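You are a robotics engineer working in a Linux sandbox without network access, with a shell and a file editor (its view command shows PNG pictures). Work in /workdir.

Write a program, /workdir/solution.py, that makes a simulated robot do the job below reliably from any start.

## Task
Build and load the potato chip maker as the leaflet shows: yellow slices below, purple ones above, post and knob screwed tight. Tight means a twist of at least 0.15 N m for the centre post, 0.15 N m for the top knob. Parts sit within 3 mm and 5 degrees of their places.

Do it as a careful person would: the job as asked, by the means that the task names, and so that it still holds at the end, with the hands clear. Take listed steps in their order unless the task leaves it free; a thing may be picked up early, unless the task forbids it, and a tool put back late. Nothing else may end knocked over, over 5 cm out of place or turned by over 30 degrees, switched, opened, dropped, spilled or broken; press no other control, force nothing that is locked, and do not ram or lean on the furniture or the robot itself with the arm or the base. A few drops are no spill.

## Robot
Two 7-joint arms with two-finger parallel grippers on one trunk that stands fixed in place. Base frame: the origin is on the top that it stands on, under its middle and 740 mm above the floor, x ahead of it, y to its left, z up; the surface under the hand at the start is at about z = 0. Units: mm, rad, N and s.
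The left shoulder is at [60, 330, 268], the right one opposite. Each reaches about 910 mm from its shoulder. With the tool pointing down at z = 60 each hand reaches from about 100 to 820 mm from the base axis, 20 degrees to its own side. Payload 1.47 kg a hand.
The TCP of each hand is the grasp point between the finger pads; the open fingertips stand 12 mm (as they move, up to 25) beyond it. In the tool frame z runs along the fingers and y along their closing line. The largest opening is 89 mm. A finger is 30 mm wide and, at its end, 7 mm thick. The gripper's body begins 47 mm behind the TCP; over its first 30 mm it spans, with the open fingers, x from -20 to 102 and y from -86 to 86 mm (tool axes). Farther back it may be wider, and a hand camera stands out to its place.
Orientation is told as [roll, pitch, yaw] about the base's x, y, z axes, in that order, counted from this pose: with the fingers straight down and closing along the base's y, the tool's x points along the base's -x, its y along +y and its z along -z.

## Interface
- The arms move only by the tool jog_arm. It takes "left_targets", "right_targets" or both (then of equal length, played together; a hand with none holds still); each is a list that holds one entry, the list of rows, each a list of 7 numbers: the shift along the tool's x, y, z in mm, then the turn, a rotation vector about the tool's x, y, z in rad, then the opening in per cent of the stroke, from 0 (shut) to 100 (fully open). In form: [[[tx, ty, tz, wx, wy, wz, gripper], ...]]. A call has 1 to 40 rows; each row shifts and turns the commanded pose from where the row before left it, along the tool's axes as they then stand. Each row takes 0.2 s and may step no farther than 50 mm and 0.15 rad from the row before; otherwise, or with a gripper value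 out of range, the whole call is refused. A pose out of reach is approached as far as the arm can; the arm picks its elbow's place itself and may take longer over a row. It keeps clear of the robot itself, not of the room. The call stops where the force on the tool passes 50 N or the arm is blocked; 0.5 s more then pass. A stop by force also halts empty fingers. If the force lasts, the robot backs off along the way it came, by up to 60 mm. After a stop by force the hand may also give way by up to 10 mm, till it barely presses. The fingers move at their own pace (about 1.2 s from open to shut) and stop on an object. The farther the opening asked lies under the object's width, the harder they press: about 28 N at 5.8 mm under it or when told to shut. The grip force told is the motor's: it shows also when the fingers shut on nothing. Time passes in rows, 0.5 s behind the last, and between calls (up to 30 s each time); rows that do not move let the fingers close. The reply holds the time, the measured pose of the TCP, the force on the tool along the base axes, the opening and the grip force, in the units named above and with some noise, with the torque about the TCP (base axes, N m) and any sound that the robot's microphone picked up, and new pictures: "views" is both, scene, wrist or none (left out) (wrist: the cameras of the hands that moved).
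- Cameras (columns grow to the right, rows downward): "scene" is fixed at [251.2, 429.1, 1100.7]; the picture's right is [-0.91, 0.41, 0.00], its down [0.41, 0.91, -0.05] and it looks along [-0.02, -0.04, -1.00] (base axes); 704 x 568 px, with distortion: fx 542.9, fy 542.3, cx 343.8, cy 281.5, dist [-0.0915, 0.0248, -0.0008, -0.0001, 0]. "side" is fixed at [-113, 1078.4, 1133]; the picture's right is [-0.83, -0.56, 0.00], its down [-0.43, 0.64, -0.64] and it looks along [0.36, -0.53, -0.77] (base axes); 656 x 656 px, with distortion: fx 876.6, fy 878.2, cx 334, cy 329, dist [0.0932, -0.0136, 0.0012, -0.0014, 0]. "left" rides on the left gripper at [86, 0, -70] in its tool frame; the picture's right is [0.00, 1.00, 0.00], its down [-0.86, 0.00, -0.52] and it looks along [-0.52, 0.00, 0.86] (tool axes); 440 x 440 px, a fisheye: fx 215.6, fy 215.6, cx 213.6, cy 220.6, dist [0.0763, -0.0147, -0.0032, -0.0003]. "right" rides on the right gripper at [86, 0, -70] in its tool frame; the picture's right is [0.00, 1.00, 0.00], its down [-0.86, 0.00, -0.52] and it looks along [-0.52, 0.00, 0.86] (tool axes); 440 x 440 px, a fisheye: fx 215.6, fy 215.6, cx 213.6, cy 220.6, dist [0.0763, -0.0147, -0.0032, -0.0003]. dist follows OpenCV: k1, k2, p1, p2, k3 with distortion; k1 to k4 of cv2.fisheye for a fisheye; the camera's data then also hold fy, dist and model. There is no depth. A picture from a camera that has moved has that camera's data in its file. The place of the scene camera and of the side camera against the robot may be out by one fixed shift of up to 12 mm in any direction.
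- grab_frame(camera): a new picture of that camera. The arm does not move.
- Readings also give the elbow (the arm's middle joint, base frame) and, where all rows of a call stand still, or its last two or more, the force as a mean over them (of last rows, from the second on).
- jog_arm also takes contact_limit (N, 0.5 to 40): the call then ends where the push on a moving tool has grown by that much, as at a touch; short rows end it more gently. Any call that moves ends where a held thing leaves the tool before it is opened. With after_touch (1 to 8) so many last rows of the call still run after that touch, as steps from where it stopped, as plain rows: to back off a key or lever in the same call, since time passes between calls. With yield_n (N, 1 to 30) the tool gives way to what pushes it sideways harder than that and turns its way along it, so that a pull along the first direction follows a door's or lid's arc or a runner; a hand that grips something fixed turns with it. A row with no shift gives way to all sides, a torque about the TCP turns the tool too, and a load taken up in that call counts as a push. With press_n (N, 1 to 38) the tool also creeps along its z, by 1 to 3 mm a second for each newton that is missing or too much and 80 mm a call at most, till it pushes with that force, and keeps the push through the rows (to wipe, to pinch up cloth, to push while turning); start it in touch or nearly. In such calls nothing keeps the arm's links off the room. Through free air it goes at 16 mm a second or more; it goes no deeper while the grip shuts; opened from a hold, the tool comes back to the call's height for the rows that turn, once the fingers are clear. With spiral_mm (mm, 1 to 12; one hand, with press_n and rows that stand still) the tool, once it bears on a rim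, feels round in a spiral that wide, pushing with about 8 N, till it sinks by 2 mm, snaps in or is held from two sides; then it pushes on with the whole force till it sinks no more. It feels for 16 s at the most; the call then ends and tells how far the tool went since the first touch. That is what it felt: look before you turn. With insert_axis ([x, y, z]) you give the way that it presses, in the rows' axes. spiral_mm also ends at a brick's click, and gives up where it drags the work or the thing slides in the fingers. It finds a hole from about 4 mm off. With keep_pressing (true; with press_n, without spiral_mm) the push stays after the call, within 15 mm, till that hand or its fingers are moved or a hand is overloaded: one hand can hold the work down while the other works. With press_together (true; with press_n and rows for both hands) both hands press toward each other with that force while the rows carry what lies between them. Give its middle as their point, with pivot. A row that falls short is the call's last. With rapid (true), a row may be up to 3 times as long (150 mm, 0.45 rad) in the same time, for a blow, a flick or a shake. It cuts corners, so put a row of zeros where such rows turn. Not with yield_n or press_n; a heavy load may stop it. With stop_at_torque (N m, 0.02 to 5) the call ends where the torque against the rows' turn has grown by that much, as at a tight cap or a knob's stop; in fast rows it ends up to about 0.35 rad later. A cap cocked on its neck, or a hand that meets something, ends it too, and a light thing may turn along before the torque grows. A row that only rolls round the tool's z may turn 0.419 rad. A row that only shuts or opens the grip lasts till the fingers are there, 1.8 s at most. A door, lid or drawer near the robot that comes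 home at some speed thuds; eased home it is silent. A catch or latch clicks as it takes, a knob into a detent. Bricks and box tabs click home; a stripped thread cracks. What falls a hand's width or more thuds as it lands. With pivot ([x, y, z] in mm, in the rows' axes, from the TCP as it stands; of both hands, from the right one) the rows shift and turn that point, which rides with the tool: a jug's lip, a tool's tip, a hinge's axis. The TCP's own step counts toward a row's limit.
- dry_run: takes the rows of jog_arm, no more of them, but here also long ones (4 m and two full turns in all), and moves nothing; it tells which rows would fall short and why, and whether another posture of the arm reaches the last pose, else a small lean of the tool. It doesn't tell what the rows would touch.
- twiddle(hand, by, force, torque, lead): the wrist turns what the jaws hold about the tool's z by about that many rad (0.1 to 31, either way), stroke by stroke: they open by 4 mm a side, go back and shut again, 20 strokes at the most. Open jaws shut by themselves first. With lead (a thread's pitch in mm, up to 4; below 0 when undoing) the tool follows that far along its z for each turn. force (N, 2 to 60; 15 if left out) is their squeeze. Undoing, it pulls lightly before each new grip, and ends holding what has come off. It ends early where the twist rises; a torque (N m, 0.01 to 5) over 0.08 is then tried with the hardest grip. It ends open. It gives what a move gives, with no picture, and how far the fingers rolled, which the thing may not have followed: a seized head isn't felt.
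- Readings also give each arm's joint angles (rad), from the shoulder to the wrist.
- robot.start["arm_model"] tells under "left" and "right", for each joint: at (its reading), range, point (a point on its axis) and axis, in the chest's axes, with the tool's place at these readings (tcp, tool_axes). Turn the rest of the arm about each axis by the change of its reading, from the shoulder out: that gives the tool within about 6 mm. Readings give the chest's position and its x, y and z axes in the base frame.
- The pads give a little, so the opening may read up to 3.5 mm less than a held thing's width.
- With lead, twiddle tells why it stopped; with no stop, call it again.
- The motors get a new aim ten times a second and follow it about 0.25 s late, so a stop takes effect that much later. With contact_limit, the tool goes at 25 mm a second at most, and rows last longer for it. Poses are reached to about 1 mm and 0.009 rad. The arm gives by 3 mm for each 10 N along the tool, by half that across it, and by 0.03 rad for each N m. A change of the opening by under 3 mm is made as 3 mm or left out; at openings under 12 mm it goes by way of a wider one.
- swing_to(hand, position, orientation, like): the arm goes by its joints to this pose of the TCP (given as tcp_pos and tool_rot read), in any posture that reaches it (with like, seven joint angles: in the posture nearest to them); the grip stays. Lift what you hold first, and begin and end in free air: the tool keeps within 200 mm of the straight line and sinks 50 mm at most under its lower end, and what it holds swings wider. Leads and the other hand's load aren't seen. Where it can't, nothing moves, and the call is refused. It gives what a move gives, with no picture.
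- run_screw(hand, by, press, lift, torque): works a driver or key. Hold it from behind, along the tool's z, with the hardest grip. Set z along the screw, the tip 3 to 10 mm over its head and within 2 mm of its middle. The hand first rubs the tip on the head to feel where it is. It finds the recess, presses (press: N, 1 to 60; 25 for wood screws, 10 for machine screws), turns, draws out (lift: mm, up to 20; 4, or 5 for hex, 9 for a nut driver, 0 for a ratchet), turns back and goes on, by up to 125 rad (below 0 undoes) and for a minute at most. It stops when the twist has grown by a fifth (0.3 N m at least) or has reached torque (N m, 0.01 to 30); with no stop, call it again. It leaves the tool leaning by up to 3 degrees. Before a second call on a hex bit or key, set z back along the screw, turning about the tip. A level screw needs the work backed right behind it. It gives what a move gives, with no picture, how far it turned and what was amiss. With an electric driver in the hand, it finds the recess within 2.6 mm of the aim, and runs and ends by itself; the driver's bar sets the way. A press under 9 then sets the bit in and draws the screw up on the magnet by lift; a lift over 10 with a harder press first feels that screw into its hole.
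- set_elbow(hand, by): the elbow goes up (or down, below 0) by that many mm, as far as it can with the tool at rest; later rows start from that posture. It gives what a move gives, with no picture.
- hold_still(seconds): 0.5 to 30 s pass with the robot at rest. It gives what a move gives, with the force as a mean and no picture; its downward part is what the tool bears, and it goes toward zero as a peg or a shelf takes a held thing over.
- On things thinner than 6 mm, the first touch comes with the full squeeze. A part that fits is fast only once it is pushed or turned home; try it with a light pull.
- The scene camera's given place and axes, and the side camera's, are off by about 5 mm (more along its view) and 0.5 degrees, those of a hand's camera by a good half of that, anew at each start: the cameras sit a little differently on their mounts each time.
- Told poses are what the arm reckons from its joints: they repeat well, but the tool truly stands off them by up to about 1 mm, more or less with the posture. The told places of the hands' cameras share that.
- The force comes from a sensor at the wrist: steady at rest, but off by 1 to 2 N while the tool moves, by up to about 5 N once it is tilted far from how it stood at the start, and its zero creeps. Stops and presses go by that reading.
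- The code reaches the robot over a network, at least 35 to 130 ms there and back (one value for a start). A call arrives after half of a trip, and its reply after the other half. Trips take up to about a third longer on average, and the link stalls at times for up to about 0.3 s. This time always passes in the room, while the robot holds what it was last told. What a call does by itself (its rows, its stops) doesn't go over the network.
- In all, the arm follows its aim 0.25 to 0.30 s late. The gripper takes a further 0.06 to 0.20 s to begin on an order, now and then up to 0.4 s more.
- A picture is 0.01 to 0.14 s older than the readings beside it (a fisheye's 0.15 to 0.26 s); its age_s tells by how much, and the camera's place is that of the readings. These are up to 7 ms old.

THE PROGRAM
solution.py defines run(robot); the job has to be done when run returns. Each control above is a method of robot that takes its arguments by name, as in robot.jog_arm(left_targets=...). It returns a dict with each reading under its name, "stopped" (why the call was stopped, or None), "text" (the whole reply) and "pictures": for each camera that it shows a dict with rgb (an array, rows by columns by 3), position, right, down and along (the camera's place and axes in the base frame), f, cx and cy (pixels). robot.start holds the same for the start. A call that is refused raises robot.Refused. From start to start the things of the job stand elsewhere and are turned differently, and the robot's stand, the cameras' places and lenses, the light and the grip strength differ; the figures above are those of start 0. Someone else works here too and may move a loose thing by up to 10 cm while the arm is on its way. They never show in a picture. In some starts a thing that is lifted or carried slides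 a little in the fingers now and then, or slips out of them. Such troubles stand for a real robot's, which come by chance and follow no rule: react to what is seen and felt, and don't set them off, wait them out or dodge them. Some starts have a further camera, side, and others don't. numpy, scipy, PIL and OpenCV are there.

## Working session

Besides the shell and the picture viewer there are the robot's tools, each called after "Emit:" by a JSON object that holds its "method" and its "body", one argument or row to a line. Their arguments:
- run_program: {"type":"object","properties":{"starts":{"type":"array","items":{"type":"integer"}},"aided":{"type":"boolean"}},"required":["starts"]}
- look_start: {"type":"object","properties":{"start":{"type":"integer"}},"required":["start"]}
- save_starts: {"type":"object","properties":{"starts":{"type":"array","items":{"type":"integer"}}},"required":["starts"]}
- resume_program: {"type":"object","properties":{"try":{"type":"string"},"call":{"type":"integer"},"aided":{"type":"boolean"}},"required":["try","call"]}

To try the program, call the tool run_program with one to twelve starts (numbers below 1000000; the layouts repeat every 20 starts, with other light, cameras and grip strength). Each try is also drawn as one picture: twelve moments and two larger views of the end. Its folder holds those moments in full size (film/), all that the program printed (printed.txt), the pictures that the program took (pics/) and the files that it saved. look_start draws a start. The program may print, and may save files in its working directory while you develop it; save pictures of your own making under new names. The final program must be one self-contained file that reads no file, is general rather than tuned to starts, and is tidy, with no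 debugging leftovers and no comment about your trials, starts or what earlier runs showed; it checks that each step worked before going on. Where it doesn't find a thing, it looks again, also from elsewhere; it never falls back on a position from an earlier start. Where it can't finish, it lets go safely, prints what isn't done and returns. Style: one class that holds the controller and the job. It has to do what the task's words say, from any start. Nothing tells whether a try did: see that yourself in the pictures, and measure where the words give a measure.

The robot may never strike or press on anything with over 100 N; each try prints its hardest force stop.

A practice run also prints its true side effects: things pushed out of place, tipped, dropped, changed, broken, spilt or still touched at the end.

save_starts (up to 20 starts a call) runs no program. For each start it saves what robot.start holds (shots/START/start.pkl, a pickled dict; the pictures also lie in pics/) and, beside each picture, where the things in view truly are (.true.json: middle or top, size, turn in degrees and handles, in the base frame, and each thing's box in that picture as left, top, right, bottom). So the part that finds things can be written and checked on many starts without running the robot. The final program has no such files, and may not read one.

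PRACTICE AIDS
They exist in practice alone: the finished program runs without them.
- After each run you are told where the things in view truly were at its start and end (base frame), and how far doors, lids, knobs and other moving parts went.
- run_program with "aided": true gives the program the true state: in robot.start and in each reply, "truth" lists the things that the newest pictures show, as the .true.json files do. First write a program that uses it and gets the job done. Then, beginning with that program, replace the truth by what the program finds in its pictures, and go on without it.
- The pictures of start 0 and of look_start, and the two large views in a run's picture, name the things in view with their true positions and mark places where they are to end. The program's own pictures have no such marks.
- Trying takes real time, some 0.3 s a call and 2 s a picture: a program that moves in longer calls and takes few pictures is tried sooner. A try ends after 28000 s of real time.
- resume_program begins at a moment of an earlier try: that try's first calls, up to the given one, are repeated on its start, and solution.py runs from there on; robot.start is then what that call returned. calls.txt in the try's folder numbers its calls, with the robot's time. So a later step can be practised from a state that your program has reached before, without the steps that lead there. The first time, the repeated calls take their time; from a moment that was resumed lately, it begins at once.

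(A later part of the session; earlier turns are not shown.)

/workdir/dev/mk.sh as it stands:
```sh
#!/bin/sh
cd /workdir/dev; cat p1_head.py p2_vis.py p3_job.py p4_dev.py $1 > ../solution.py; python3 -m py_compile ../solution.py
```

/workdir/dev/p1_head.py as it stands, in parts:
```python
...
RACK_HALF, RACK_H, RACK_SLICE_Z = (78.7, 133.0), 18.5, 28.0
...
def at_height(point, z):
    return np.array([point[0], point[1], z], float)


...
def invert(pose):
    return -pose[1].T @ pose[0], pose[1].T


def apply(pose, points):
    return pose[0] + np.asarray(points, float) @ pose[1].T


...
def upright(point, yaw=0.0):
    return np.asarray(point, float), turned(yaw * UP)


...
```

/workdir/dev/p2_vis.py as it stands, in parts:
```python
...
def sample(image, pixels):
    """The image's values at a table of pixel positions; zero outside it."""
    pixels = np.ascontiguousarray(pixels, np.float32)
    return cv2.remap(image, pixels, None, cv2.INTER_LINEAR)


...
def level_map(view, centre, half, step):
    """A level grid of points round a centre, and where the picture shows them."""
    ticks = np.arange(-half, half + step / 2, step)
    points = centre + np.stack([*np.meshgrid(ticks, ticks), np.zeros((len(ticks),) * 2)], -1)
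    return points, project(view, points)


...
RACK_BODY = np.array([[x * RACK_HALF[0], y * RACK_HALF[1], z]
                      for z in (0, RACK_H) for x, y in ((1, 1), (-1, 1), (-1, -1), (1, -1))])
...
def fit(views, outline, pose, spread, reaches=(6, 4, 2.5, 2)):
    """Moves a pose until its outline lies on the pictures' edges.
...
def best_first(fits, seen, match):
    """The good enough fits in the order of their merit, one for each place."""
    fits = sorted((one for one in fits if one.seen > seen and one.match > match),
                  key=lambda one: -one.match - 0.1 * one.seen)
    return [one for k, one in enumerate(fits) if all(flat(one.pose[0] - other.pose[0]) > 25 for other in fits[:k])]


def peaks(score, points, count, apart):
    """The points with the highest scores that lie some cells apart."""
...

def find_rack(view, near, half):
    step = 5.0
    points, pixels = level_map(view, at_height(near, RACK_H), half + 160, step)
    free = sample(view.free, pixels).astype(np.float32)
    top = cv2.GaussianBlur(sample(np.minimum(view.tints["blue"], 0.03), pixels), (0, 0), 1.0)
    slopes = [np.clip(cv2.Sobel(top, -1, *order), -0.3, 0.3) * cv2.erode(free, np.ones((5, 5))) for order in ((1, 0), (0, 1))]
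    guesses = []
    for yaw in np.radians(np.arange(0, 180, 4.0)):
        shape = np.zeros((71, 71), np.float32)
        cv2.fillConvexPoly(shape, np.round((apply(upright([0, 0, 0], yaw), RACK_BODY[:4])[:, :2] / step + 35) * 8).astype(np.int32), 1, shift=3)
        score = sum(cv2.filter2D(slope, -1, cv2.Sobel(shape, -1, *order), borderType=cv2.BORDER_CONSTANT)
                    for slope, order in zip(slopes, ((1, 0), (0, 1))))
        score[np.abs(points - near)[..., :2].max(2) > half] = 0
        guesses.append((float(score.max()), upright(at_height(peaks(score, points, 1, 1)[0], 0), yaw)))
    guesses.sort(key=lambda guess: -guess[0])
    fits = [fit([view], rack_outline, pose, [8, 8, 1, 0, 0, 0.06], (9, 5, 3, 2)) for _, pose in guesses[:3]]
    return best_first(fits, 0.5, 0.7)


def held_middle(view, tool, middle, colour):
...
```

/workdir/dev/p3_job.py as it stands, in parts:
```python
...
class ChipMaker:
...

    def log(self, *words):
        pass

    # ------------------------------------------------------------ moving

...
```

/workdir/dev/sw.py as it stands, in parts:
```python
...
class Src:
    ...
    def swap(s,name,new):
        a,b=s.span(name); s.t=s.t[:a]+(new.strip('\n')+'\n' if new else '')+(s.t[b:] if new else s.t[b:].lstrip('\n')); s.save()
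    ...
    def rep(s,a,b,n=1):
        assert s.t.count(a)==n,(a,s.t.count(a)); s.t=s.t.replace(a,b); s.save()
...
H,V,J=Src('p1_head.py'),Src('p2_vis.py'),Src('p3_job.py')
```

```bash
cd /workdir/dev; sed -n 431,840p p3_job.py; cat p4_dev.py; cat h_drop.py; cat ev.sh; cat sw.py
```

```text
        grip, pose = GRIPS[kind], self.place(kind)

        def arrival(hand):
            costs = self.strain(hand, grasps(kind, goal)).reshape(len(grip.leans), -1)
            return np.repeat(costs.min(1), len(grip.turns))

        hand, index = self.easiest(grasps(kind, pose), extra=arrival)
        self.opening[hand] = grip.opening
        views = []
        if kind != "ring":
            asides = [raised(grasps(kind, spun(pose, turn))[index], 110) for turn in (-1.5, 1.5, -0.7, 0.7, 0)]
            self.go(hand, asides[self.easiest(asides, (hand,), lambda _: [0, 0, 3, 3, 9])[1]])
            views.append(self.look(hand))
        self.go(hand, raised(grasps(kind, pose)[index], grip.hover))
        if not self.confirm(views + [self.look(hand)], kind):
            raise RuntimeError(f"the {kind} was moved")
        pose = self.known.pop(kind)
        self.grab(hand, kind, pose, grasps(kind, pose)[index])

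    def take_slice(self, colour):
        """Takes the next slice from the rack, or strikes it off the stock if it is not in its slot."""
        hand, rack = "left", self.place("rack")
        k = max((k for k in self.stock if self.stock[k] == colour), key=lambda k: compose(rack, RACK_SLOTS[k])[0][0])
        pose = compose(rack, RACK_SLOTS[k])
        _, index = self.easiest(grasps(colour, pose), (hand,))
        aside = compose(pose, upright([0, 50 * np.sign(pose[1][0, 1]), 35]))
        self.opening[hand] = SLICE_GRIP.opening
        self.go(hand, grasps(colour, aside)[index])
        view = self.look(hand)
        if not self.confirm([view], "rack"):
            raise RuntimeError("the rack was moved")
        pose = compose(self.known["rack"], RACK_SLOTS[k])
        seen = fit([view], slotted_outline(colour), pose, [2, 1, 0.3, 0.01, 0, 0.02], (6, 4, 3, 2))
        self.log("slice", colour, compose(invert(pose), seen.pose)[0].round(1), round(seen.seen, 2), round(seen.match, 2))
        del self.stock[k]
        if seen.match > 0.5:
            pose = at_height(seen.pose[0], RACK_SLICE_Z), pose[1]
            self.grab(hand, colour, pose, grasps(colour, pose)[index])

    def put_back(self):
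        """Lowers the held thing where it was picked up, and lets go once it rests."""
        if self.held:
            hand, origin = self.held.hand, self.held.origin
            poses = [self.carrying(origin)] + [(origin[0], tool_axes(yaw)) for yaw in ALL_ROUND]
            pose = poses[self.easiest(poses, (hand,), lambda _: [0] + [6] * len(ALL_ROUND))[1]]
            self.go(hand, raised(pose, 80))
            self.lower(hand, raised(pose, -3), 4, 3.0)
            self.let_go()

    # ------------------------------------------------------------ fetching what has fallen

    def standing(self):
        """The bodies of the slices in their slots, and of the post and knob on their threads."""
        things = [(colour, compose(self.place("rack"), RACK_SLOTS[k])) for k, colour in self.stock.items()]
        things += [(COLOURS[tier], self.slot(tier, k)) for tier in (0, 1) for k in self.filled[tier]]
        things += [(kind, self.on_axis(SEAT_Z[kind])) for kind in self.gaps]
        return [apply(pose, body) for kind, pose in things for body in SOLIDS[kind][1]]

    def clutter(self):
        """Points on all that is known to stand on the worktop."""
        points = self.standing() + [apply(self.on_axis(0), circle(DISH_RIM * UP, DISH_R - 1, 200)[0])]
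        if "rack" in self.known:
            points.append(apply(self.known["rack"], sheet(*RACK_HALF, RACK_H)))
        for tier in range(len(self.rings)):
            points += [apply(self.slot(tier, k), sheet(26, 5, SLOT_H - PLATE_H - SLICE_R)) for k in range(6)]
            points += [apply(self.on_axis(RING_Z[tier]), circle(UP, radius, 150)[0]) for radius in range(76, 15, -6)]
        return np.vstack(points)

    def rests(self, body):
        """Whether there is something for a body to rest on, as there is not for one printed on the leaflet."""
        lowest = body[np.argmin(body[:, 2])]
        on_rack = "rack" in self.known and (np.abs(apply(invert(self.known["rack"]), lowest))[:2] - 20 < RACK_HALF).all()
        return lowest[2] < 9 or on_rack or flat(lowest - self.on_axis(0)[0]) < DISH_R + 20

    def find_stray(self, kind):
        """Looks from all sides, first where it went missing, for a thing in any pose."""
        dish = self.on_axis(0)[0]
        first, places = self.lost.get(kind, dish), [np.array([300.0, y, 0]) for y in dish[1] + LOOKOUTS]
        nearest = np.clip(first, places[0] - [40, 0, 0], places[-1] + [100, 0, 0])
        for near in [nearest, *sorted(places, key=lambda at: flat(at - first))]:
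            poses = [(at_height(near, TRAVEL_Z), tool_axes(yaw + 0.2 * self.tries)) for yaw in ALL_ROUND]
            hand, index = self.easiest(poses, extra=lambda one: flat(near - SHOULDER[one]) / 300 + (one in self.parked))
            self.opening[hand] = STROKE
            views = []
            for pose in (poses[(index + turn) % 12] for turn in (-3, 0, 3)):
                if np.isfinite(self.strain(hand, [pose])[0]):
                    self.go(hand, pose)
                    views.append(self.look(hand))
            for view, body in itertools.product(views, self.standing()):
                paint(view, view.free, swollen(body, 2.0), 0)
            if kind == "ring":
                seats = [self.on_axis(z)[0] for z in RING_Z[:len(self.rings)]]
                fits = [one for z in (3, 18, 40, RING_Z[1]) for one in find_rings(views, near + z * UP, 190, 0.15)
                        if all(np.linalg.norm(one.pose[0] - seat) > 15 for seat in seats)]
                fits = sorted(best_first(fits, 0.4, 0.6), key=lambda one: flat(one.pose[0] - first))
            else:
                fits = find_fallen(views, kind, near, 190)
            fits = [one for one in fits if kind == "ring" or self.rests(apply(one.pose, SOLIDS[kind][1][0]))]
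            self.log("stray", kind, near, [(one.pose[0].round(1), round(np.degrees(slant(one.pose[1][:, 1 if kind in COLOURS else 2]))), round(one.seen, 2), round(one.match, 2)) for one in fits])
            if fits:
                self.lost[kind] = fits[0].pose[0]
                return fits[0].pose, views
        raise RuntimeError(f"the {name_of(kind)} is nowhere to be seen")

    def pick_up(self, kind, pose, views):
        """Picks up a fallen thing: a slice by its faces or else its rim, a post or knob by its foot."""
        clutter, options = self.clutter(), fallen_grasps(kind, pose)
        costs = np.array([2 * np.sqrt(in_the_way(tool, max(width + 6, 22), clutter)) + width / 10
                          + 2 * (thing[1][:, 2] @ tool[1][:, 0] > 0.3) for thing, tool, width in options])
        hand, index = self.easiest([tool for _, tool, _ in options], extra=lambda one: costs + (one in self.parked))
        thing, tool, width = options[index]
        self.opening[hand] = max(width + 6, 22)
        self.go(hand, raised(tool, 45))
        seen = fit([*views, self.look(hand)], solid_outline(kind), thing, [3, 3, 3, 0, 0, 0])
        self.log("pick", hand, width, costs[index], seen.pose[0] - thing[0], seen.match, "yaw", bearing(-tool[1][:, 0]), "slant", slant(-tool[1][:, 2]))
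        thing, tool = seen.pose, (tool[0] + seen.pose[0] - thing[0], tool[1])
        if width == SLICE_T:
            self.grab(hand, kind, thing, tool)
            return
        self.settle(hand, raised(tool, 35))
        if self.feel(hand, raised(tool, 8), 3) < 2:
            self.settle(hand, raised(tool, 8))
        left = self.feel(hand, raised(tool, -5), 3, 1.0)
        self.log("pick down", left, (self.tool(hand)[0] - tool[0]) @ tool[1], self.state[hand + "_contact_force"])
        if left > 7:
            raise RuntimeError(f"the fingers met something on their way round the {name_of(kind)}")
        if kind in COLOURS:
            self.pinch_rim(hand)
        else:
            self.set_fingers(hand, 0.0)
        self.take_hold(hand, kind, thing, width)
        self.rise(hand, 45)
        self.inspect_hold(self.look(hand))

    def pinch_rim(self, hand):
        """Closes on a slice's rim, a little more each time, since a firm squeeze there spoils it."""
        self.rise(hand, tip_length(2 * SLICE_R - 2) - tip_length(self.width(hand)))
        for opening in 2 * SLICE_R - np.arange(1.8, 6, 0.5):
            forces = []
            for _ in range(3):
                self.set_fingers(hand, opening)
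                forces.append(self.state[hand + "_gripper_force"])
            self.log("pinch", opening, self.width(hand), forces, self.state[hand + "_contact_force"])
            if np.mean(forces) > 1.4:
                return
            self.set_fingers(hand, 2 * SLICE_R + 3)
        raise RuntimeError("the fingers missed the slice's rim")

    def hand_over(self):
        """Passes a thing that is held sideways to the other hand, which takes it by its top."""
        giver, kind, top = self.held.hand, self.held.kind, self.held.pose[1][:, 2]
        if top[2] < -0.6:
            return
        taker, lean = OTHER[giver], np.arctan2(top[0], -top[2]) / 2
        axes = tool_axes(bearing(SHOULDER[taker] - SHOULDER[giver]) + np.pi * (lean > 0), lean)
        self.go(giver, (MEETING - axes @ self.held.pose[0], axes))
        self.inspect_hold(self.look(giver))
        thing = compose(self.tool(giver), self.held.pose)
        grasp = min(grasps(kind, thing, (0,)), key=lambda one: one[1][2, 0])
        grasp = backed(grasp, 10 * (kind == "knob"))
        self.unpark(taker)
        self.set_fingers(taker, GRIPS[kind].opening)
        self.swing(taker, backed(grasp, GRIPS[kind].hover + 25))
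        self.settle(taker, backed(grasp, 30))
        self.feel(taker, grasp, 3)
        self.log("meet", lean, (self.tool(taker)[0] - grasp[0]) @ grasp[1], self.state[giver + "_joint angles"], self.state[taker + "_joint angles"], self.picture(taker) and "")
        if np.linalg.norm(self.tool(taker)[0] - grasp[0]) > 4:
            raise RuntimeError(f"the fingers met something on their way round the {name_of(kind)}")
        self.set_fingers(taker, 0.0)
        self.take_hold(taker, kind, thing, GRIPS[kind].width)
        self.set_fingers(giver, self.width(giver) + 16)
        self.move(giver, backed(self.tool(giver), 80), 20.0)

    def fetch(self, kind, goal):
        """Gets hold of a part by its top, wherever it stands or lies."""
        if not self.held and kind in self.lost:
            pose, views = self.find_stray(kind)
            if slant(pose[1][:, 2]) < 0.6:
                self.known[kind] = pose if kind == "ring" else upright(pose[0])
                del self.lost[kind]
            elif slant(pose[1][:, 2]) < 2.2:
                self.pick_up(kind, pose, views)
            else:
                raise RuntimeError(f"the {kind} lies upside down")
        if not self.held:
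            self.take(kind, goal)
        self.hand_over()

    # ------------------------------------------------------------ assembling

    def slip_on(self, height, yaws, depth, gap):
        """Lowers the held part over the stud that stands out by depth, to within a gap of a height."""
        hand = self.held.hand
        for nudge in NUDGES:
            tools = [self.carrying(self.on_axis(height + depth + 23, yaw)) for yaw in yaws]
            index = self.easiest(tools, (hand,))[1]
            self.go(hand, tools[index])
            view = self.look(hand)
            self.inspect_hold(view)
            if self.held.kind == "knob":
                self.see_ring(view)
            elif not self.confirm([view], "dish"):
                raise RuntimeError("the dish was moved")
            seat = self.carrying(compose(self.on_axis(height, yaws[index]), upright(nudge)))
            self.settle(hand, raised(seat, depth + 3))
            left = self.lower(hand, raised(seat, -1), 4, depth / 12) - 1
            self.log("slip on", left, (self.tool(hand)[0] - seat[0]) @ seat[1], self.state[hand + "_contact_force"])
            if left < gap + 2.5:
                self.let_go()
                return yaws[index]
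            self.rise(hand, max(depth - left, 0) + 10)
        raise RuntimeError(f"the {self.held.kind} does not go onto its stud")

    def put_ring(self, tier):
        """Puts a ring on its stud; the upper one with its slots above those of the lower one."""
        if len(self.rings) == tier:
            yaw = self.rings[0] + KNOB_DRAG if tier else bearing(self.on_axis(0)[0] - SHOULDER["left"]) + SIXTH / 2
            self.fetch("ring", self.on_axis(RING_Z[tier], yaw))
            self.rings.append(self.slip_on(RING_Z[tier], yaw + np.arange(6) * SIXTH, STUD_H, 0.0))
        self.survey_ring(tier)

    def reach_slot(self, hand, tier, k):
        """Goes above a ring's slot and looks; gives the view and the grasp of a slice in that slot."""
        tools = grasps(COLOURS[tier], self.slot(tier, k), SLICE_GRIP.leans[:5])
        index = self.easiest(tools, (hand,))[1]
        self.go(hand, raised(tools[index], 50))
        view = self.look(hand)
        self.see_ring(view)
        return view, grasps(COLOURS[tier], self.slot(tier, k))[index]

    def put_slice(self, tier):
        """Stands the held slice in an empty slot, on the side of its arm if that goes."""
        hand = self.held.hand
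        empty = sorted(set(range(6)) - self.filled[tier], key=lambda k: flat(self.slot(tier, k)[0] - SHOULDER[hand]))
        k = empty[self.tries // 2 % len(empty)]
        view, grasp = self.reach_slot(hand, tier, k)
        tool = self.tool(hand)
        middle = held_middle(view, tool, apply(tool, self.held.pose[0]), COLOURS[tier])
        seat = self.slot(tier, k)[0] - grasp[1] @ apply(invert(tool), middle), grasp[1]
        self.settle(hand, raised(seat, 17))
        left = self.lower(hand, seat, 3, 2.0)
        self.log("slice down", k, left, "slid", apply(invert(tool), middle) - self.held.pose[0], ((self.tool(hand)[0] - seat[0]) @ seat[1]).round(1), self.state[hand + "_contact_force"])
        if left > min(6 + self.tries, 10):
            raise RuntimeError("the slice did not go into its slot")
        self.let_go()
        self.filled[tier].add(k)

    def straighten(self, tier, k):
        """Pinches a slice that leans in its slot upright."""
        hand = "left"
        self.log("righting", tier, k)
        self.opening[hand] = SLICE_GRIP.opening
        grasp = raised(self.reach_slot(hand, tier, k)[1], 4)
        self.settle(hand, raised(grasp, 22))
        if self.feel(hand, grasp, 3) < 3:
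            self.settle(hand, grasp)
            self.set_fingers(hand, 0.0)
            self.set_fingers(hand, SLICE_GRIP.opening)
        self.rise(hand, 50)

    def load(self, tier):
        """Sees to it that an upright slice of its colour stands in each slot of a ring."""
        colour, leaning = COLOURS[tier], []
        if not self.held:
            leaning = self.survey_ring(tier)
        if not self.held and len(self.filled[tier]) < 6:
            self.survey_rack()
        while empty := 6 - len(self.filled[tier]):
            stocked = list(self.stock.values()).count(colour)
            if self.held:
                self.hand_over()
                self.put_slice(tier)
                if empty == 1:
                    leaning = self.survey_full(tier)
            elif stocked >= empty or stocked and self.tries > 2:
                self.take_slice(colour)
            else:
                self.pick_up(colour, *self.find_stray(colour))
        for _ in range(3):
            for k in leaning:
                self.straighten(tier, k)
            leaning = leaning and self.survey_full(tier)

    def survey_full(self, tier):
        leaning = self.survey_ring(tier)
        if len(self.filled[tier]) < 6:
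            raise RuntimeError(f"a {COLOURS[tier]} slice is not in its slot")
        return leaning

    def see_on_thread(self, hand, kind):
        """From above: where the foot of the post or knob is on the dish's axis."""
        view = self.look(hand)
        if not self.confirm([view], "dish"):
            raise RuntimeError("the dish was moved")
        seen = best(fit([view], solid_outline(kind), self.on_axis(SEAT_Z[kind] + gap), [0.3, 0.3, 3, 0.005, 0.005, 0])
                    for gap in (0, THREAD[kind]))
        self.log("stands", seen.pose[0], seen.seen, seen.match)
        if seen.match < 0.5:
            raise RuntimeError(f"the {kind} is not on its thread")
        return seen.pose[0]

    def straddle(self, hand, kind, yaw):
        """Puts the open fingers round the post or knob; gives its foot, seen close up from two sides."""
        def grasp(foot, turn):
            return raised(grasps(kind, upright(foot, turn))[0], 3)

        self.opening[hand] = GRIPS[kind].opening
        self.go(hand, grasp(self.on_axis(SEAT_Z[kind] + GRIPS[kind].hover + 6)[0], yaw - np.pi / 2))
        foot = at_height(self.see_on_thread(hand, kind), SEAT_Z[kind] + self.gaps[kind])
        if self.feel(hand, grasp(foot, yaw - np.pi / 2), 5) > 2.5:
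            raise RuntimeError(f"the fingers met something on their way round the {kind}")
        for turn in (yaw - np.pi / 2, yaw):
            self.move(hand, grasp(foot, turn))
            seen = fit([self.look(hand)], solid_outline(kind), upright(foot, turn), [2, 2, 2, 0, 0, 0])
            across = heading(turn + np.pi / 2)
            foot = foot + across * (across @ (seen.pose[0] - foot))
        return foot

    def screw_on(self, kind):
        """Sets the post or knob on its thread, and turns it until two grips running find it tight."""
        if kind not in self.gaps:
            self.fetch(kind, self.on_axis(SEAT_Z[kind]))
            self.slip_on(SEAT_Z[kind], ALL_ROUND, STUD_H - HUB_H, THREAD[kind])
            self.gaps[kind] = THREAD[kind]
        hand, _ = self.easiest(grasps(kind, self.on_axis(SEAT_Z[kind]), (0,)))
        yaw = bearing(self.on_axis(0)[0] - SHOULDER[hand]) - np.pi / 2
        middle, stops = self.straddle(hand, kind, yaw), 0
        for _ in range(24):
            self.settle(hand, grasps(kind, upright(at_height(middle, SEAT_Z[kind] + self.gaps[kind]), yaw))[0])
            self.set_fingers(hand, 0.0)
            if not self.holds(hand, GRIPS[kind].width):
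                raise RuntimeError(f"the fingers missed the {kind}")
            # Near the seat: slowly, and pressing harder, so that the dish does not turn along.
            near, before = stops or self.gaps[kind] < PITCH[kind] * 0.75, self.tool(hand)
            rolls = [0] * 4 + [0.025 if stops else 0.055] * 36 if near else [np.pi / 20] * 20
            stopped = self.jog(hand, np.outer(rolls, np.eye(6)[5]), press_n=9 if near else 3, stop_at_torque=TIGHT)
            rolled = wrap(turn_between(before[1], self.tool(hand)[1])[2] - 2) + 2
            middle = (apply(before, PADS) + apply(self.tool(hand), PADS)) / 2
            self.gaps[kind] = max(self.gaps[kind] - PITCH[kind] * rolled / (2 * np.pi), 0.0)
            self.log("stroke", rolled, middle, self.state[hand + "_contact_force"], self.state[hand + "_moment"])
            self.set_fingers(hand, GRIPS[kind].width + 10)
            stops = stops + 1 if stopped and "torque" in stopped else 0
            if stops == 2:
                break
            self.jog(hand, [[0, 0, -8, 0, 0, 0]] + [[0, 0, 0, 0, 0, -rolled / 8]] * 8)
        self.rise(hand, GRIPS[kind].hover)
        self.gaps[kind] = max(self.see_on_thread(hand, kind)[2] - SEAT_Z[kind], 0.0)
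        if stops < 2 or self.gaps[kind] > 2.6:
            raise RuntimeError(f"the {kind} is not tight on its seat")

    # ------------------------------------------------------------ the whole job

    def back_off(self):
        """After a setback: frees the fingers that carry nothing, and draws the hands back."""
        for hand in HANDS:
            tool, carries = self.tool(hand), self.held and self.held.hand == hand
            if not carries and self.opening[hand] < self.width(hand) - 1:
                self.set_fingers(hand, self.width(hand) + 8)
            if tool[0][2] < TRAVEL_Z - 5:
                self.rise(hand, 50)
            elif not carries and slant(-tool[1][:, 2]) > 0.5:
                self.move(hand, backed(tool, 80), 20.0)

    def attempt(self, step, *arguments):
        """Tries a step until it works or keeps failing without progress; gives the last trouble, if any."""
        self.failures.clear()
        while True:
            self.log("STEP", step.__name__, *arguments)
            try:
                step(*arguments)
                return None
            except (RuntimeError, self.robot.Refused) as trouble:
                self.log("SETBACK", trouble)
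                with suppress(RuntimeError, self.robot.Refused):
                    self.back_off()
                self.failures[sum(map(len, self.filled))] += 1
                if self.tries > 6:
                    return str(trouble)

    def plan(self):
        return [("calibrating the left camera", self.calibrate, "left"),
                ("calibrating the right camera", self.calibrate, "right"),
                ("putting the lower ring on", self.put_ring, 0),
                ("loading the yellow slices", self.load, 0),
                ("screwing the centre post tight", self.screw_on, "post"),
                ("checking the yellow slices", self.load, 0),
                ("putting the upper ring on", self.put_ring, 1),
                ("screwing the top knob tight", self.screw_on, "knob"),
                ("loading the purple slices", self.load, 1)]

    def run(self):
        """Does the steps in their order; ends with empty hands clear of the work, whatever happens."""
        steps, trouble = self.plan(), None
        try:
            while steps and not (trouble := self.attempt(*steps[0][1:])):
                steps.pop(0)
        finally:
            self.attempt(self.put_back)
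            for hand in HANDS:
                self.attempt(self.park, hand)
            if steps:
                print(f"Not done: {', '.join(name for name, _, _ in steps)}. Last trouble: {trouble}.")


def run(robot):
    ChipMaker(robot).run()


# ---- development wrapper (not part of the final program)
import pickle, time, traceback, json
class Spy:
    def __init__(s, robot):
        s.r = robot; s.start = robot.start; s.Refused = robot.Refused; s.n = 0; s.f = open('log.txt', 'w', buffering=1); s.t = 0; s.npic = 0; s.watch = None; s.tr = {}
    def __getattr__(s, name):
        def call(**k):
            s.n += 1
            try: d = getattr(s.r, name)(**k)
            except s.Refused as e:
                print(f'[{s.n}] REFUSED', name, e, file=s.f); raise
            s.t = d.get('time', s.t)
            extra = {a: b for a, b in d.items() if not a.startswith(('left', 'right', 'chest', 'stopped ', 'stops so', 'head')) and a not in ('text', 'pictures', 'time', 'truth', 'taken') and b}
            if extra: print(f'[{s.n} {s.t}]   {name}', str(extra).replace('''; the commanded pose now lies on the row's line, as far along as the tool got''', '')[:300], file=s.f)
            if d.get('pictures'):
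                e = dict(d); e['pictures'] = {c: dict(p, rgb=cv2.imencode('.png', p['rgb'])[1]) for c, p in d['pictures'].items()}
                pickle.dump(e, open(f'c{s.n:03d}.pkl', 'wb'))
                for t in d.get('truth') or []:
                    key = (t['name'], tuple(t['centre']), t.get('yaw'))
                    if False:
                        s.tr[key] = 1; print('      truth', t['name'], t['centre'], t.get('yaw'), t.get('tilt'), file=s.f)
            if s.watch: s.watch(s, name, k, d)
            return d
        return call
def run(robot):
    spy = Spy(robot); np.set_printoptions(suppress=True, precision=2, linewidth=250)
    def log(self, *w):
        if str(w[0]) in ('STEP','slice down'): pickle.dump({k: v for k, v in self.__dict__.items() if k not in ('robot', 'state') and not callable(v)}, open(f's{spy.n:03d}.pkl', 'wb'))
        print(f'[{spy.n} {spy.t}]', *[round(x, 2) if isinstance(x, float) else x for x in w], file=spy.f)
    ChipMaker.log = log
    job = ChipMaker(spy)
    if 'dev_hook' in globals(): dev_hook(job)
    try: job.run()
    except Exception: traceback.print_exc(file=spy.f); print('CRASH', traceback.format_exc()[-300:])
    print('cpu', round(time.process_time()), file=spy.f)

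def dev_more(job):
    # drops carried things on purpose, to exercise the recovery
    rng=np.random.default_rng(int(abs(job.robot.start['pictures']['left']['f'])*1000)+SEED)
    orig=job.travel; count=Counter()
    def travel(hand,goal):
        h=job.held
        if h and h.hand==hand and h.kind in DROP and count[h.kind]<DROP[h.kind] and job.tool(hand)[0][2]<130 and job.opening[hand]==0 and h.pose[1][2,2]<-.6 and not job.tries:
            count[h.kind]+=1
            s=job.tool(hand); f=rng.uniform(0,1)**2*FAR; z=rng.uniform(120,200) if f<.1 else 200
            job.move(hand,(at_height(s[0],max(z,s[0][2])),s[1]))
            to=(at_height(s[0]+f*(goal[0]-s[0]),z),s[1]@turned(f*turn_between(s[1],goal[1])*.5))
            st=job.steps(hand,to,15.); d=np.array(st[-1])
            rows=[[*map(float,x),0.] for x in st]+[[*map(float,d*.5),(h.width+12)/.888]]*3
            job.log('DROP',h.kind,f,to[0]); job.state=job.robot.jog_arm(**{hand+'_targets':[rows[-40:]]})
            job.set_fingers(hand,0.)
        orig(hand,goal)
    job.travel=travel
    of=job.find_stray
    def find_stray(kind):
        p,v=of(kind)
        T=[t for t in job.state.get('truth') or [] if kind in t['name']]
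        if T: t=min(T,key=lambda t:np.linalg.norm(t['centre']-p[0])); job.log('stray truth',t['centre'],t['tilt'],t['yaw'],t['foot_top_z'])
        return p,v
    job.find_stray=find_stray
#!/bin/sh
cd /workdir; date; for d in runs/$1_*; do echo $d; grep -E "SETBACK|again|short|Error|sound|REFUSED|posture|hardest|blocked$2" $d/log.txt | cut -c1-200 | head -${3:-14}; done
import re
class Src:
    def __init__(s,f): s.f='/workdir/dev/'+f; s.t=open(s.f).read()
    def span(s,name):
        m=re.search(r'^    def %s\(.*?(?=\n    def |\n    # ---|\n\ndef run)'%name,s.t,re.S|re.M) or re.search(r'^def %s\(.*?(?=\n\n\S|\Z)'%name,s.t,re.S|re.M)
        return m.start(),m.end()
    def swap(s,name,new):
        a,b=s.span(name); s.t=s.t[:a]+(new.strip('\n')+'\n' if new else '')+(s.t[b:] if new else s.t[b:].lstrip('\n')); s.save()
    def after(s,name,new):
        a,b=s.span(name); s.t=s.t[:b]+('\n' if s.t[a]==' ' else '\n\n')+new.strip('\n')+'\n'+s.t[b:]; s.save()
    def rep(s,a,b,n=1):
        assert s.t.count(a)==n,(a,s.t.count(a)); s.t=s.t.replace(a,b); s.save()
    def save(s): open(s.f,'w').write(s.t)
H,V,J=Src('p1_head.py'),Src('p2_vis.py'),Src('p3_job.py')
```

```bash
cd /workdir/dev; cat t3.py; cat res.py; ls ../runs | tail -30; awk 'length>120 && !/self.log\(/ {print FILENAME": "FNR": "length}' p1_head.py p2_vis.py p3_job.py
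```

```text
# checks slices_in and slice_lean against the truth
from lib import *
import re,sys,lib
bad=0;tot=0;S={True:[],False:[]}
src=open('/workdir/dev/p2_vis.py').read(); a=src.index('def slice_lean'); exec(src[a:].replace('return float(strong.min() + strong.max()) / 2 if score.max() > 0.035 else None','return score.max(),float(strong.min() + strong.max()) / 2 if len(strong) else 0'))
for run in sys.argv[1:]:
    run=run.split('/')[-1]; L=open(f'/workdir/runs/{run}/log.txt').read()
    for n,x,y,z,yaw in re.findall(r'\[(\d+) [\d.]+\] confirm rack \[ *(\S+) +(\S+) +(\S+) *\] (\S+).*\n.*(?:tints|stock)',L):
        v=rview(run,int(n)); rack=upright([float(x),float(y),float(z)],np.radians(float(yaw))); st=slices_in(v,rack)
        for k,s in enumerate(RACK_SLOTS):
            t=[t for t in tr(v,'slice') if np.linalg.norm(t['centre']-compose(rack,s)[0])<9]; tot+=1
            if (t[0]['name'][:6] if t else None)!=st.get(k): print('stock',run,n,k,st.get(k),t[:1] and t[0]['name'])
    for n,tier,x,y,z,yaw in re.findall(r'\[(\d+) [\d.]+\] see ring (\d) \[ *(\S+) +(\S+) +(\S+) *\] (\S+).*\n.*leans',L):
        v=rview(run,int(n)); ring=upright([float(x),float(y),10+76*int(tier)],np.radians(float(yaw)))
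        for k,s in enumerate(RING_SLOTS):
            p=compose(ring,s); t=[t for t in tr(v,'slice') if np.linalg.norm(t['centre']-p[0])<7]
            S[bool(t)].append((round(float(slice_lean(v,p,COLOURS[int(tier)])[0]),3),run,n,tier,k))
print(tot,len(S[True]),len(S[False])); print(sorted(S[True])[:6]); print(sorted(S[False])[-6:])
# res.py run call "step what" [nsteps] [extra hook file defining dev_more(job)]
import sys,base64,os
run,call,step=sys.argv[1:4]; n=int(sys.argv[4]) if len(sys.argv)>4 else 99
blob=base64.b64encode(open(f'/workdir/runs/{run}/s{int(call):03d}.pkl','rb').read()).decode()
t=f'''
def dev_hook(job):
    import base64
    job.__dict__.update(pickle.loads(base64.b64decode("{blob}")))
    plan=job.plan(); i=[f"{{p[-2].__name__}} {{p[-1]}}" for p in plan].index("{step}")
    job.plan=lambda: plan[i:i+{n}]
    if 'dev_more' in globals(): dev_more(job)
'''+(open(sys.argv[5]).read() if len(sys.argv)>5 else '')
open('/workdir/dev/_res.py','w').write(t); os.system('/workdir/dev/mk.sh _res.py')
018_start33
018_start34
018_start36
018_start39
018_start40
018_start41
018_start44
018_start45
018_start47
018_start48
018_start58
019_start51
019_start53
019_start54
019_start56
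019_start59
019_start60
020_start53
021_start53
022_start56
023_start56
024_start56
025_start53
026_start56
027_start61
027_start62
027_start63
027_start64
027_start65
027_start66
p2_vis.py: 471: 126
p2_vis.py: 475: 144
p3_job.py: 502: 121
```

```bash
cd /workdir/dev; cat lib.py; cat lat.py | head -30; cat strokes.py; df -h /workdir | tail -1; nproc
```

```text
import pickle,json,glob,time
exec(open('/workdir/dev/p1_head.py').read()+open('/workdir/dev/p2_vis.py').read())
CAMERA = (np.array([86.0, 0.0, -70.0]),
          Rotation.from_matrix([[0, -0.8557, -0.5174], [1, 0, 0], [0, -0.5174, 0.8557]]).as_matrix())
np.set_printoptions(suppress=True,precision=2,linewidth=220)
def calib(pic):
    told=told_pose(pic); tool=compose(told,invert(CAMERA)); f=fit_fingers(make_view(pic,told),tool)
    return compose(invert(f.pose),told),f.match
def hview(pic,mount,width):
    tool=compose(told_pose(pic),invert(CAMERA)); v=make_view(pic,compose(tool,mount)); hide_hand(v,tool,width); v.tool=tool; return v
def pk(f):
    d=pickle.load(open(f,'rb')); h,p=list(d['pictures'].items())[0]; return p,d['last'].get(h+'_width'),d
def truth(s):
    T={}
    for f in glob.glob(f'/workdir/shots/{s}/pics/*.true.json'):
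        for t in json.load(open(f))['things']: T[(t['name'],tuple(t['centre']))]=t
    return list(T.values())
def draw(v,items,sc=2):
    im=v.rgb.copy(); im[v.free==0]*=0.6; im=cv2.resize(im.astype(np.uint8),None,fx=sc,fy=sc,interpolation=cv2.INTER_CUBIC)
    for ol,pose in items:
        for P,T,t in ol(apply(invert(pose),v.pose[0])):
            if len(P):
                for u in project(v,apply(pose,P)): cv2.circle(im,tuple(np.round((u+.5)*sc-.5).astype(int).tolist()),1,(255,0,0),-1)
    return im[...,::-1]
def tile(ims,cols,name):
    ims=list(ims)
    while len(ims)%cols: ims.append(ims[0]*0)
    cv2.imwrite(f'/workdir/v/{name}.png',np.vstack([np.hstack(ims[i:i+cols]) for i in range(0,len(ims),cols)]))
def load(run,n):
    d=pickle.load(open(f'/workdir/runs/{run}/c{n:03d}.pkl','rb'))
    for p in d['pictures'].values(): p['rgb']=cv2.imdecode(p['rgb'],1)
    return d
def toolof(d,h): return np.array(d[h+'_tcp_pos'],float),Rotation.from_euler('xyz',d[h+'_tool_rot']).as_matrix()@DOWN
_m={}
def rview(run,n):
    d=load(run,n); h=list(d['pictures'])[0]
    if (run,h) not in _m:
        for f in sorted(glob.glob(f'/workdir/runs/{run}/c*.pkl')):
            c=load(run,int(f[-7:-4]))
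            if h in c['pictures']: break
        p=c['pictures'][h]; told=told_pose(p); _m[run,h]=compose(invert(fit_fingers(make_view(p,told),toolof(c,h)).pose),told)
    t=toolof(d,h); v=make_view(d['pictures'][h],compose(t,_m[run,h])); hide_hand(v,t,d[h+'_width']); v.tool=t; v.d=d; v.hand=h
    return v
def tr(v,name): return [t for t in v.d['truth'] if name in t['name']]
def crop(v,point,items,r=35,sc=7):
    u=project(v,point); im=draw(v,items,sc); im=cv2.copyMakeBorder(im,*[r*sc+2000]*4,0); x,y=np.clip((u*sc).astype(int),-2000,5000)+2000
    return im[y:y+2*r*sc,x:x+2*r*sc]
from lib import *
import sys
for run in sys.argv[1:]:
    run=run.split('/')[-1]
    ns=[int(f[-7:-4]) for f in sorted(glob.glob(f'/workdir/runs/{run}/c*.pkl'))]
    H={}
    for n in ns:
        T=pickle.load(open(f'/workdir/runs/{run}/c{n:03d}.pkl','rb')).get('truth') or []
        di=[t for t in T if 'dish' in t['name']]
        if not di: continue
        for rg in [t for t in T if 'ring' in t['name'] and flat(np.subtract(t['centre'],di[0]['centre']))<5 and min(abs(t['centre'][2]-19),abs(t['centre'][2]-95))<2]:
            for t in T:
                o=np.subtract(t['centre'],rg['centre'])
                if 'slice' in t['name'] and flat(o)<70 and 14<o[2]<18:
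                    a=bearing(o)-np.radians(rg['yaw']); k=int(round(a/SIXTH))%6
                    H.setdefault((t['name'][0],k),[]).append((n,flat(o)-50,50*wrap(a,SIXTH),t['tilt']))
    print(run)
    for key,h in H.items():
        h=np.array(h); out=[h[0]]
        for x in h[1:]:
            if abs(x[2]-out[-1][2])>1.3 or abs(x[3]-out[-1][3])>2: out.append(x)
        print(' ',key,' | '.join('%d: r%.1f l%.1f t%d'%tuple(x) for x in out),'  end lat %.1f'%h[-3:,2].mean())
import re,glob,sys
for run in sorted(glob.glob(f'/workdir/runs/{sys.argv[1]}_*')):
    L=open(run+'/log.txt').read(); out=[]
    for part in re.split(r'STEP ',L):
        if part.startswith('screw_on'):
            r=[float(x) for x in re.findall(r'stroke (-?[\d.]+)',part)]
            out.append('%s %.1f n%d last %s stands %s'%(part.split()[1],sum(r),len(r),r[-3:],[round(float(x.split()[2]),1) for x in re.findall(r'stands \[(.*?)\]',part)]))
    print(run.split('/')[-1],*out,sep=' | ')
/dev/vda        252G  3.7G   78G   5% /
2
```

```bash
cd /workdir/dev; cat > _e.py <<'EOF'
from sw import *
V.swap('find_rack','''
def find_rack(view, near, half):
    step, orders = 5.0, ((1, 0), (0, 1))
    points, pixels = level_map(view, at_height(near, RACK_H), half + 160, step)
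    free = cv2.erode(sample(view.free, pixels).astype(np.float32), np.ones((5, 5)))
    top = cv2.GaussianBlur(sample(np.minimum(view.tints["blue"], 0.03), pixels), (0, 0), 1.0)
    slopes = [np.clip(cv2.Sobel(top, -1, *order), -0.3, 0.3) * free for order in orders]
    guesses = []
    for yaw in np.radians(np.arange(0, 180, 4.0)):
        shape, corners = np.zeros((71, 71), np.float32), apply(upright([0, 0, 0], yaw), RACK_BODY[:4])[:, :2]
        cv2.fillConvexPoly(shape, np.round((corners / step + 35) * 8).astype(np.int32), 1, shift=3)
        score = sum(cv2.filter2D(slope, -1, cv2.Sobel(shape, -1, *order), borderType=cv2.BORDER_CONSTANT)
                    for slope, order in zip(slopes, orders))
        score[np.abs(points - near)[..., :2].max(2) > half] = 0
        guesses.append((float(score.max()), upright(at_height(peaks(score, points, 1, 1)[0], 0), yaw)))
    guesses.sort(key=lambda guess: -guess[0])
    fits = [fit([view], rack_outline, pose, [8, 8, 1, 0, 0, 0.06], (9, 5, 3, 2)) for _, pose in guesses[:3]]
    return best_first(fits, 0.5, 0.7)
''')
J.rep('''        on_rack = "rack" in self.known and (np.abs(apply(invert(self.known["rack"]), lowest))[:2] - 20 < RACK_HALF).all()
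''','''        on_rack = "rack" in self.known and all(np.abs(apply(invert(self.known["rack"]), lowest))[:2] - 20 < RACK_HALF)
''')
EOF
python3 _e.py
cat > final.py <<'EOF'
# builds the final solution.py: no log lines, no wrapper
import re,py_compile
t=''.join(open('/workdir/dev/'+f).read() for f in ('p1_head.py','p2_vis.py','p3_job.py'))
t=t.replace('    def log(self, *words):\n        pass\n\n','')
t=''.join(l for l in t.splitlines(True) if not l.strip().startswith('self.log('))
t=re.sub(r'\n+(# -{60,} \w)',r'\n\n\n\1',t)
assert 'self.log' not in t and max(map(len,t.splitlines()))<=120
open('/workdir/solution.py','w').write(t); py_compile.compile('/workdir/solution.py',doraise=True); print(len(t.splitlines()),'lines')
EOF
python3 final.py; python3 -m pyflakes ../solution.py 2>&1 | head; sed -i 's/print(sorted(S\[True\])\[:6\])/print([s for s in sorted(S[True]) if "63" not in s[1]][:10])/' t3.py; timeout 550 python3 t3.py ../runs/019_* ../runs/027_*
```

```text
1483 lines
python3.13: No module named pyflakes
stock 027_start62 85 5 yellow []
stock 027_start62 134 5 yellow []
stock 027_start62 192 5 yellow []
stock 027_start62 213 5 yellow []
stock 027_start62 264 5 yellow []
stock 027_start62 294 5 yellow []
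stock 027_start62 359 5 yellow []
stock 027_start62 383 5 yellow []
stock 027_start62 406 5 yellow []
stock 027_start62 450 4 yellow []
stock 027_start62 450 5 yellow []
1260 416 532
[(0.063, '019_start56', '671', '1', 3), (0.067, '019_start53', '521', '1', 2), (0.068, '019_start53', '521', '1', 3), (0.069, '019_start59', '582', '1', 0), (0.069, '019_start59', '582', '1', 5), (0.07, '019_start53', '521', '1', 0), (0.071, '019_start53', '521', '1', 4), (0.071, '019_start56', '671', '1', 1), (0.073, '019_start56', '491', '1', 1), (0.073, '019_start59', '582', '1', 1)]
[(0.011, '027_start63', '395', '0', 0), (0.011, '027_start66', '303', '0', 0), (0.011, '027_start66', '57', '0', 5), (0.012, '019_start59', '280', '1', 2), (0.012, '027_start65', '220', '0', 3), (0.013, '027_start61', '48', '0', 3)]
```

```bash
cd /workdir/dev; ./mk.sh; grep -c dev_hook ../solution.py
```

```text
1
```

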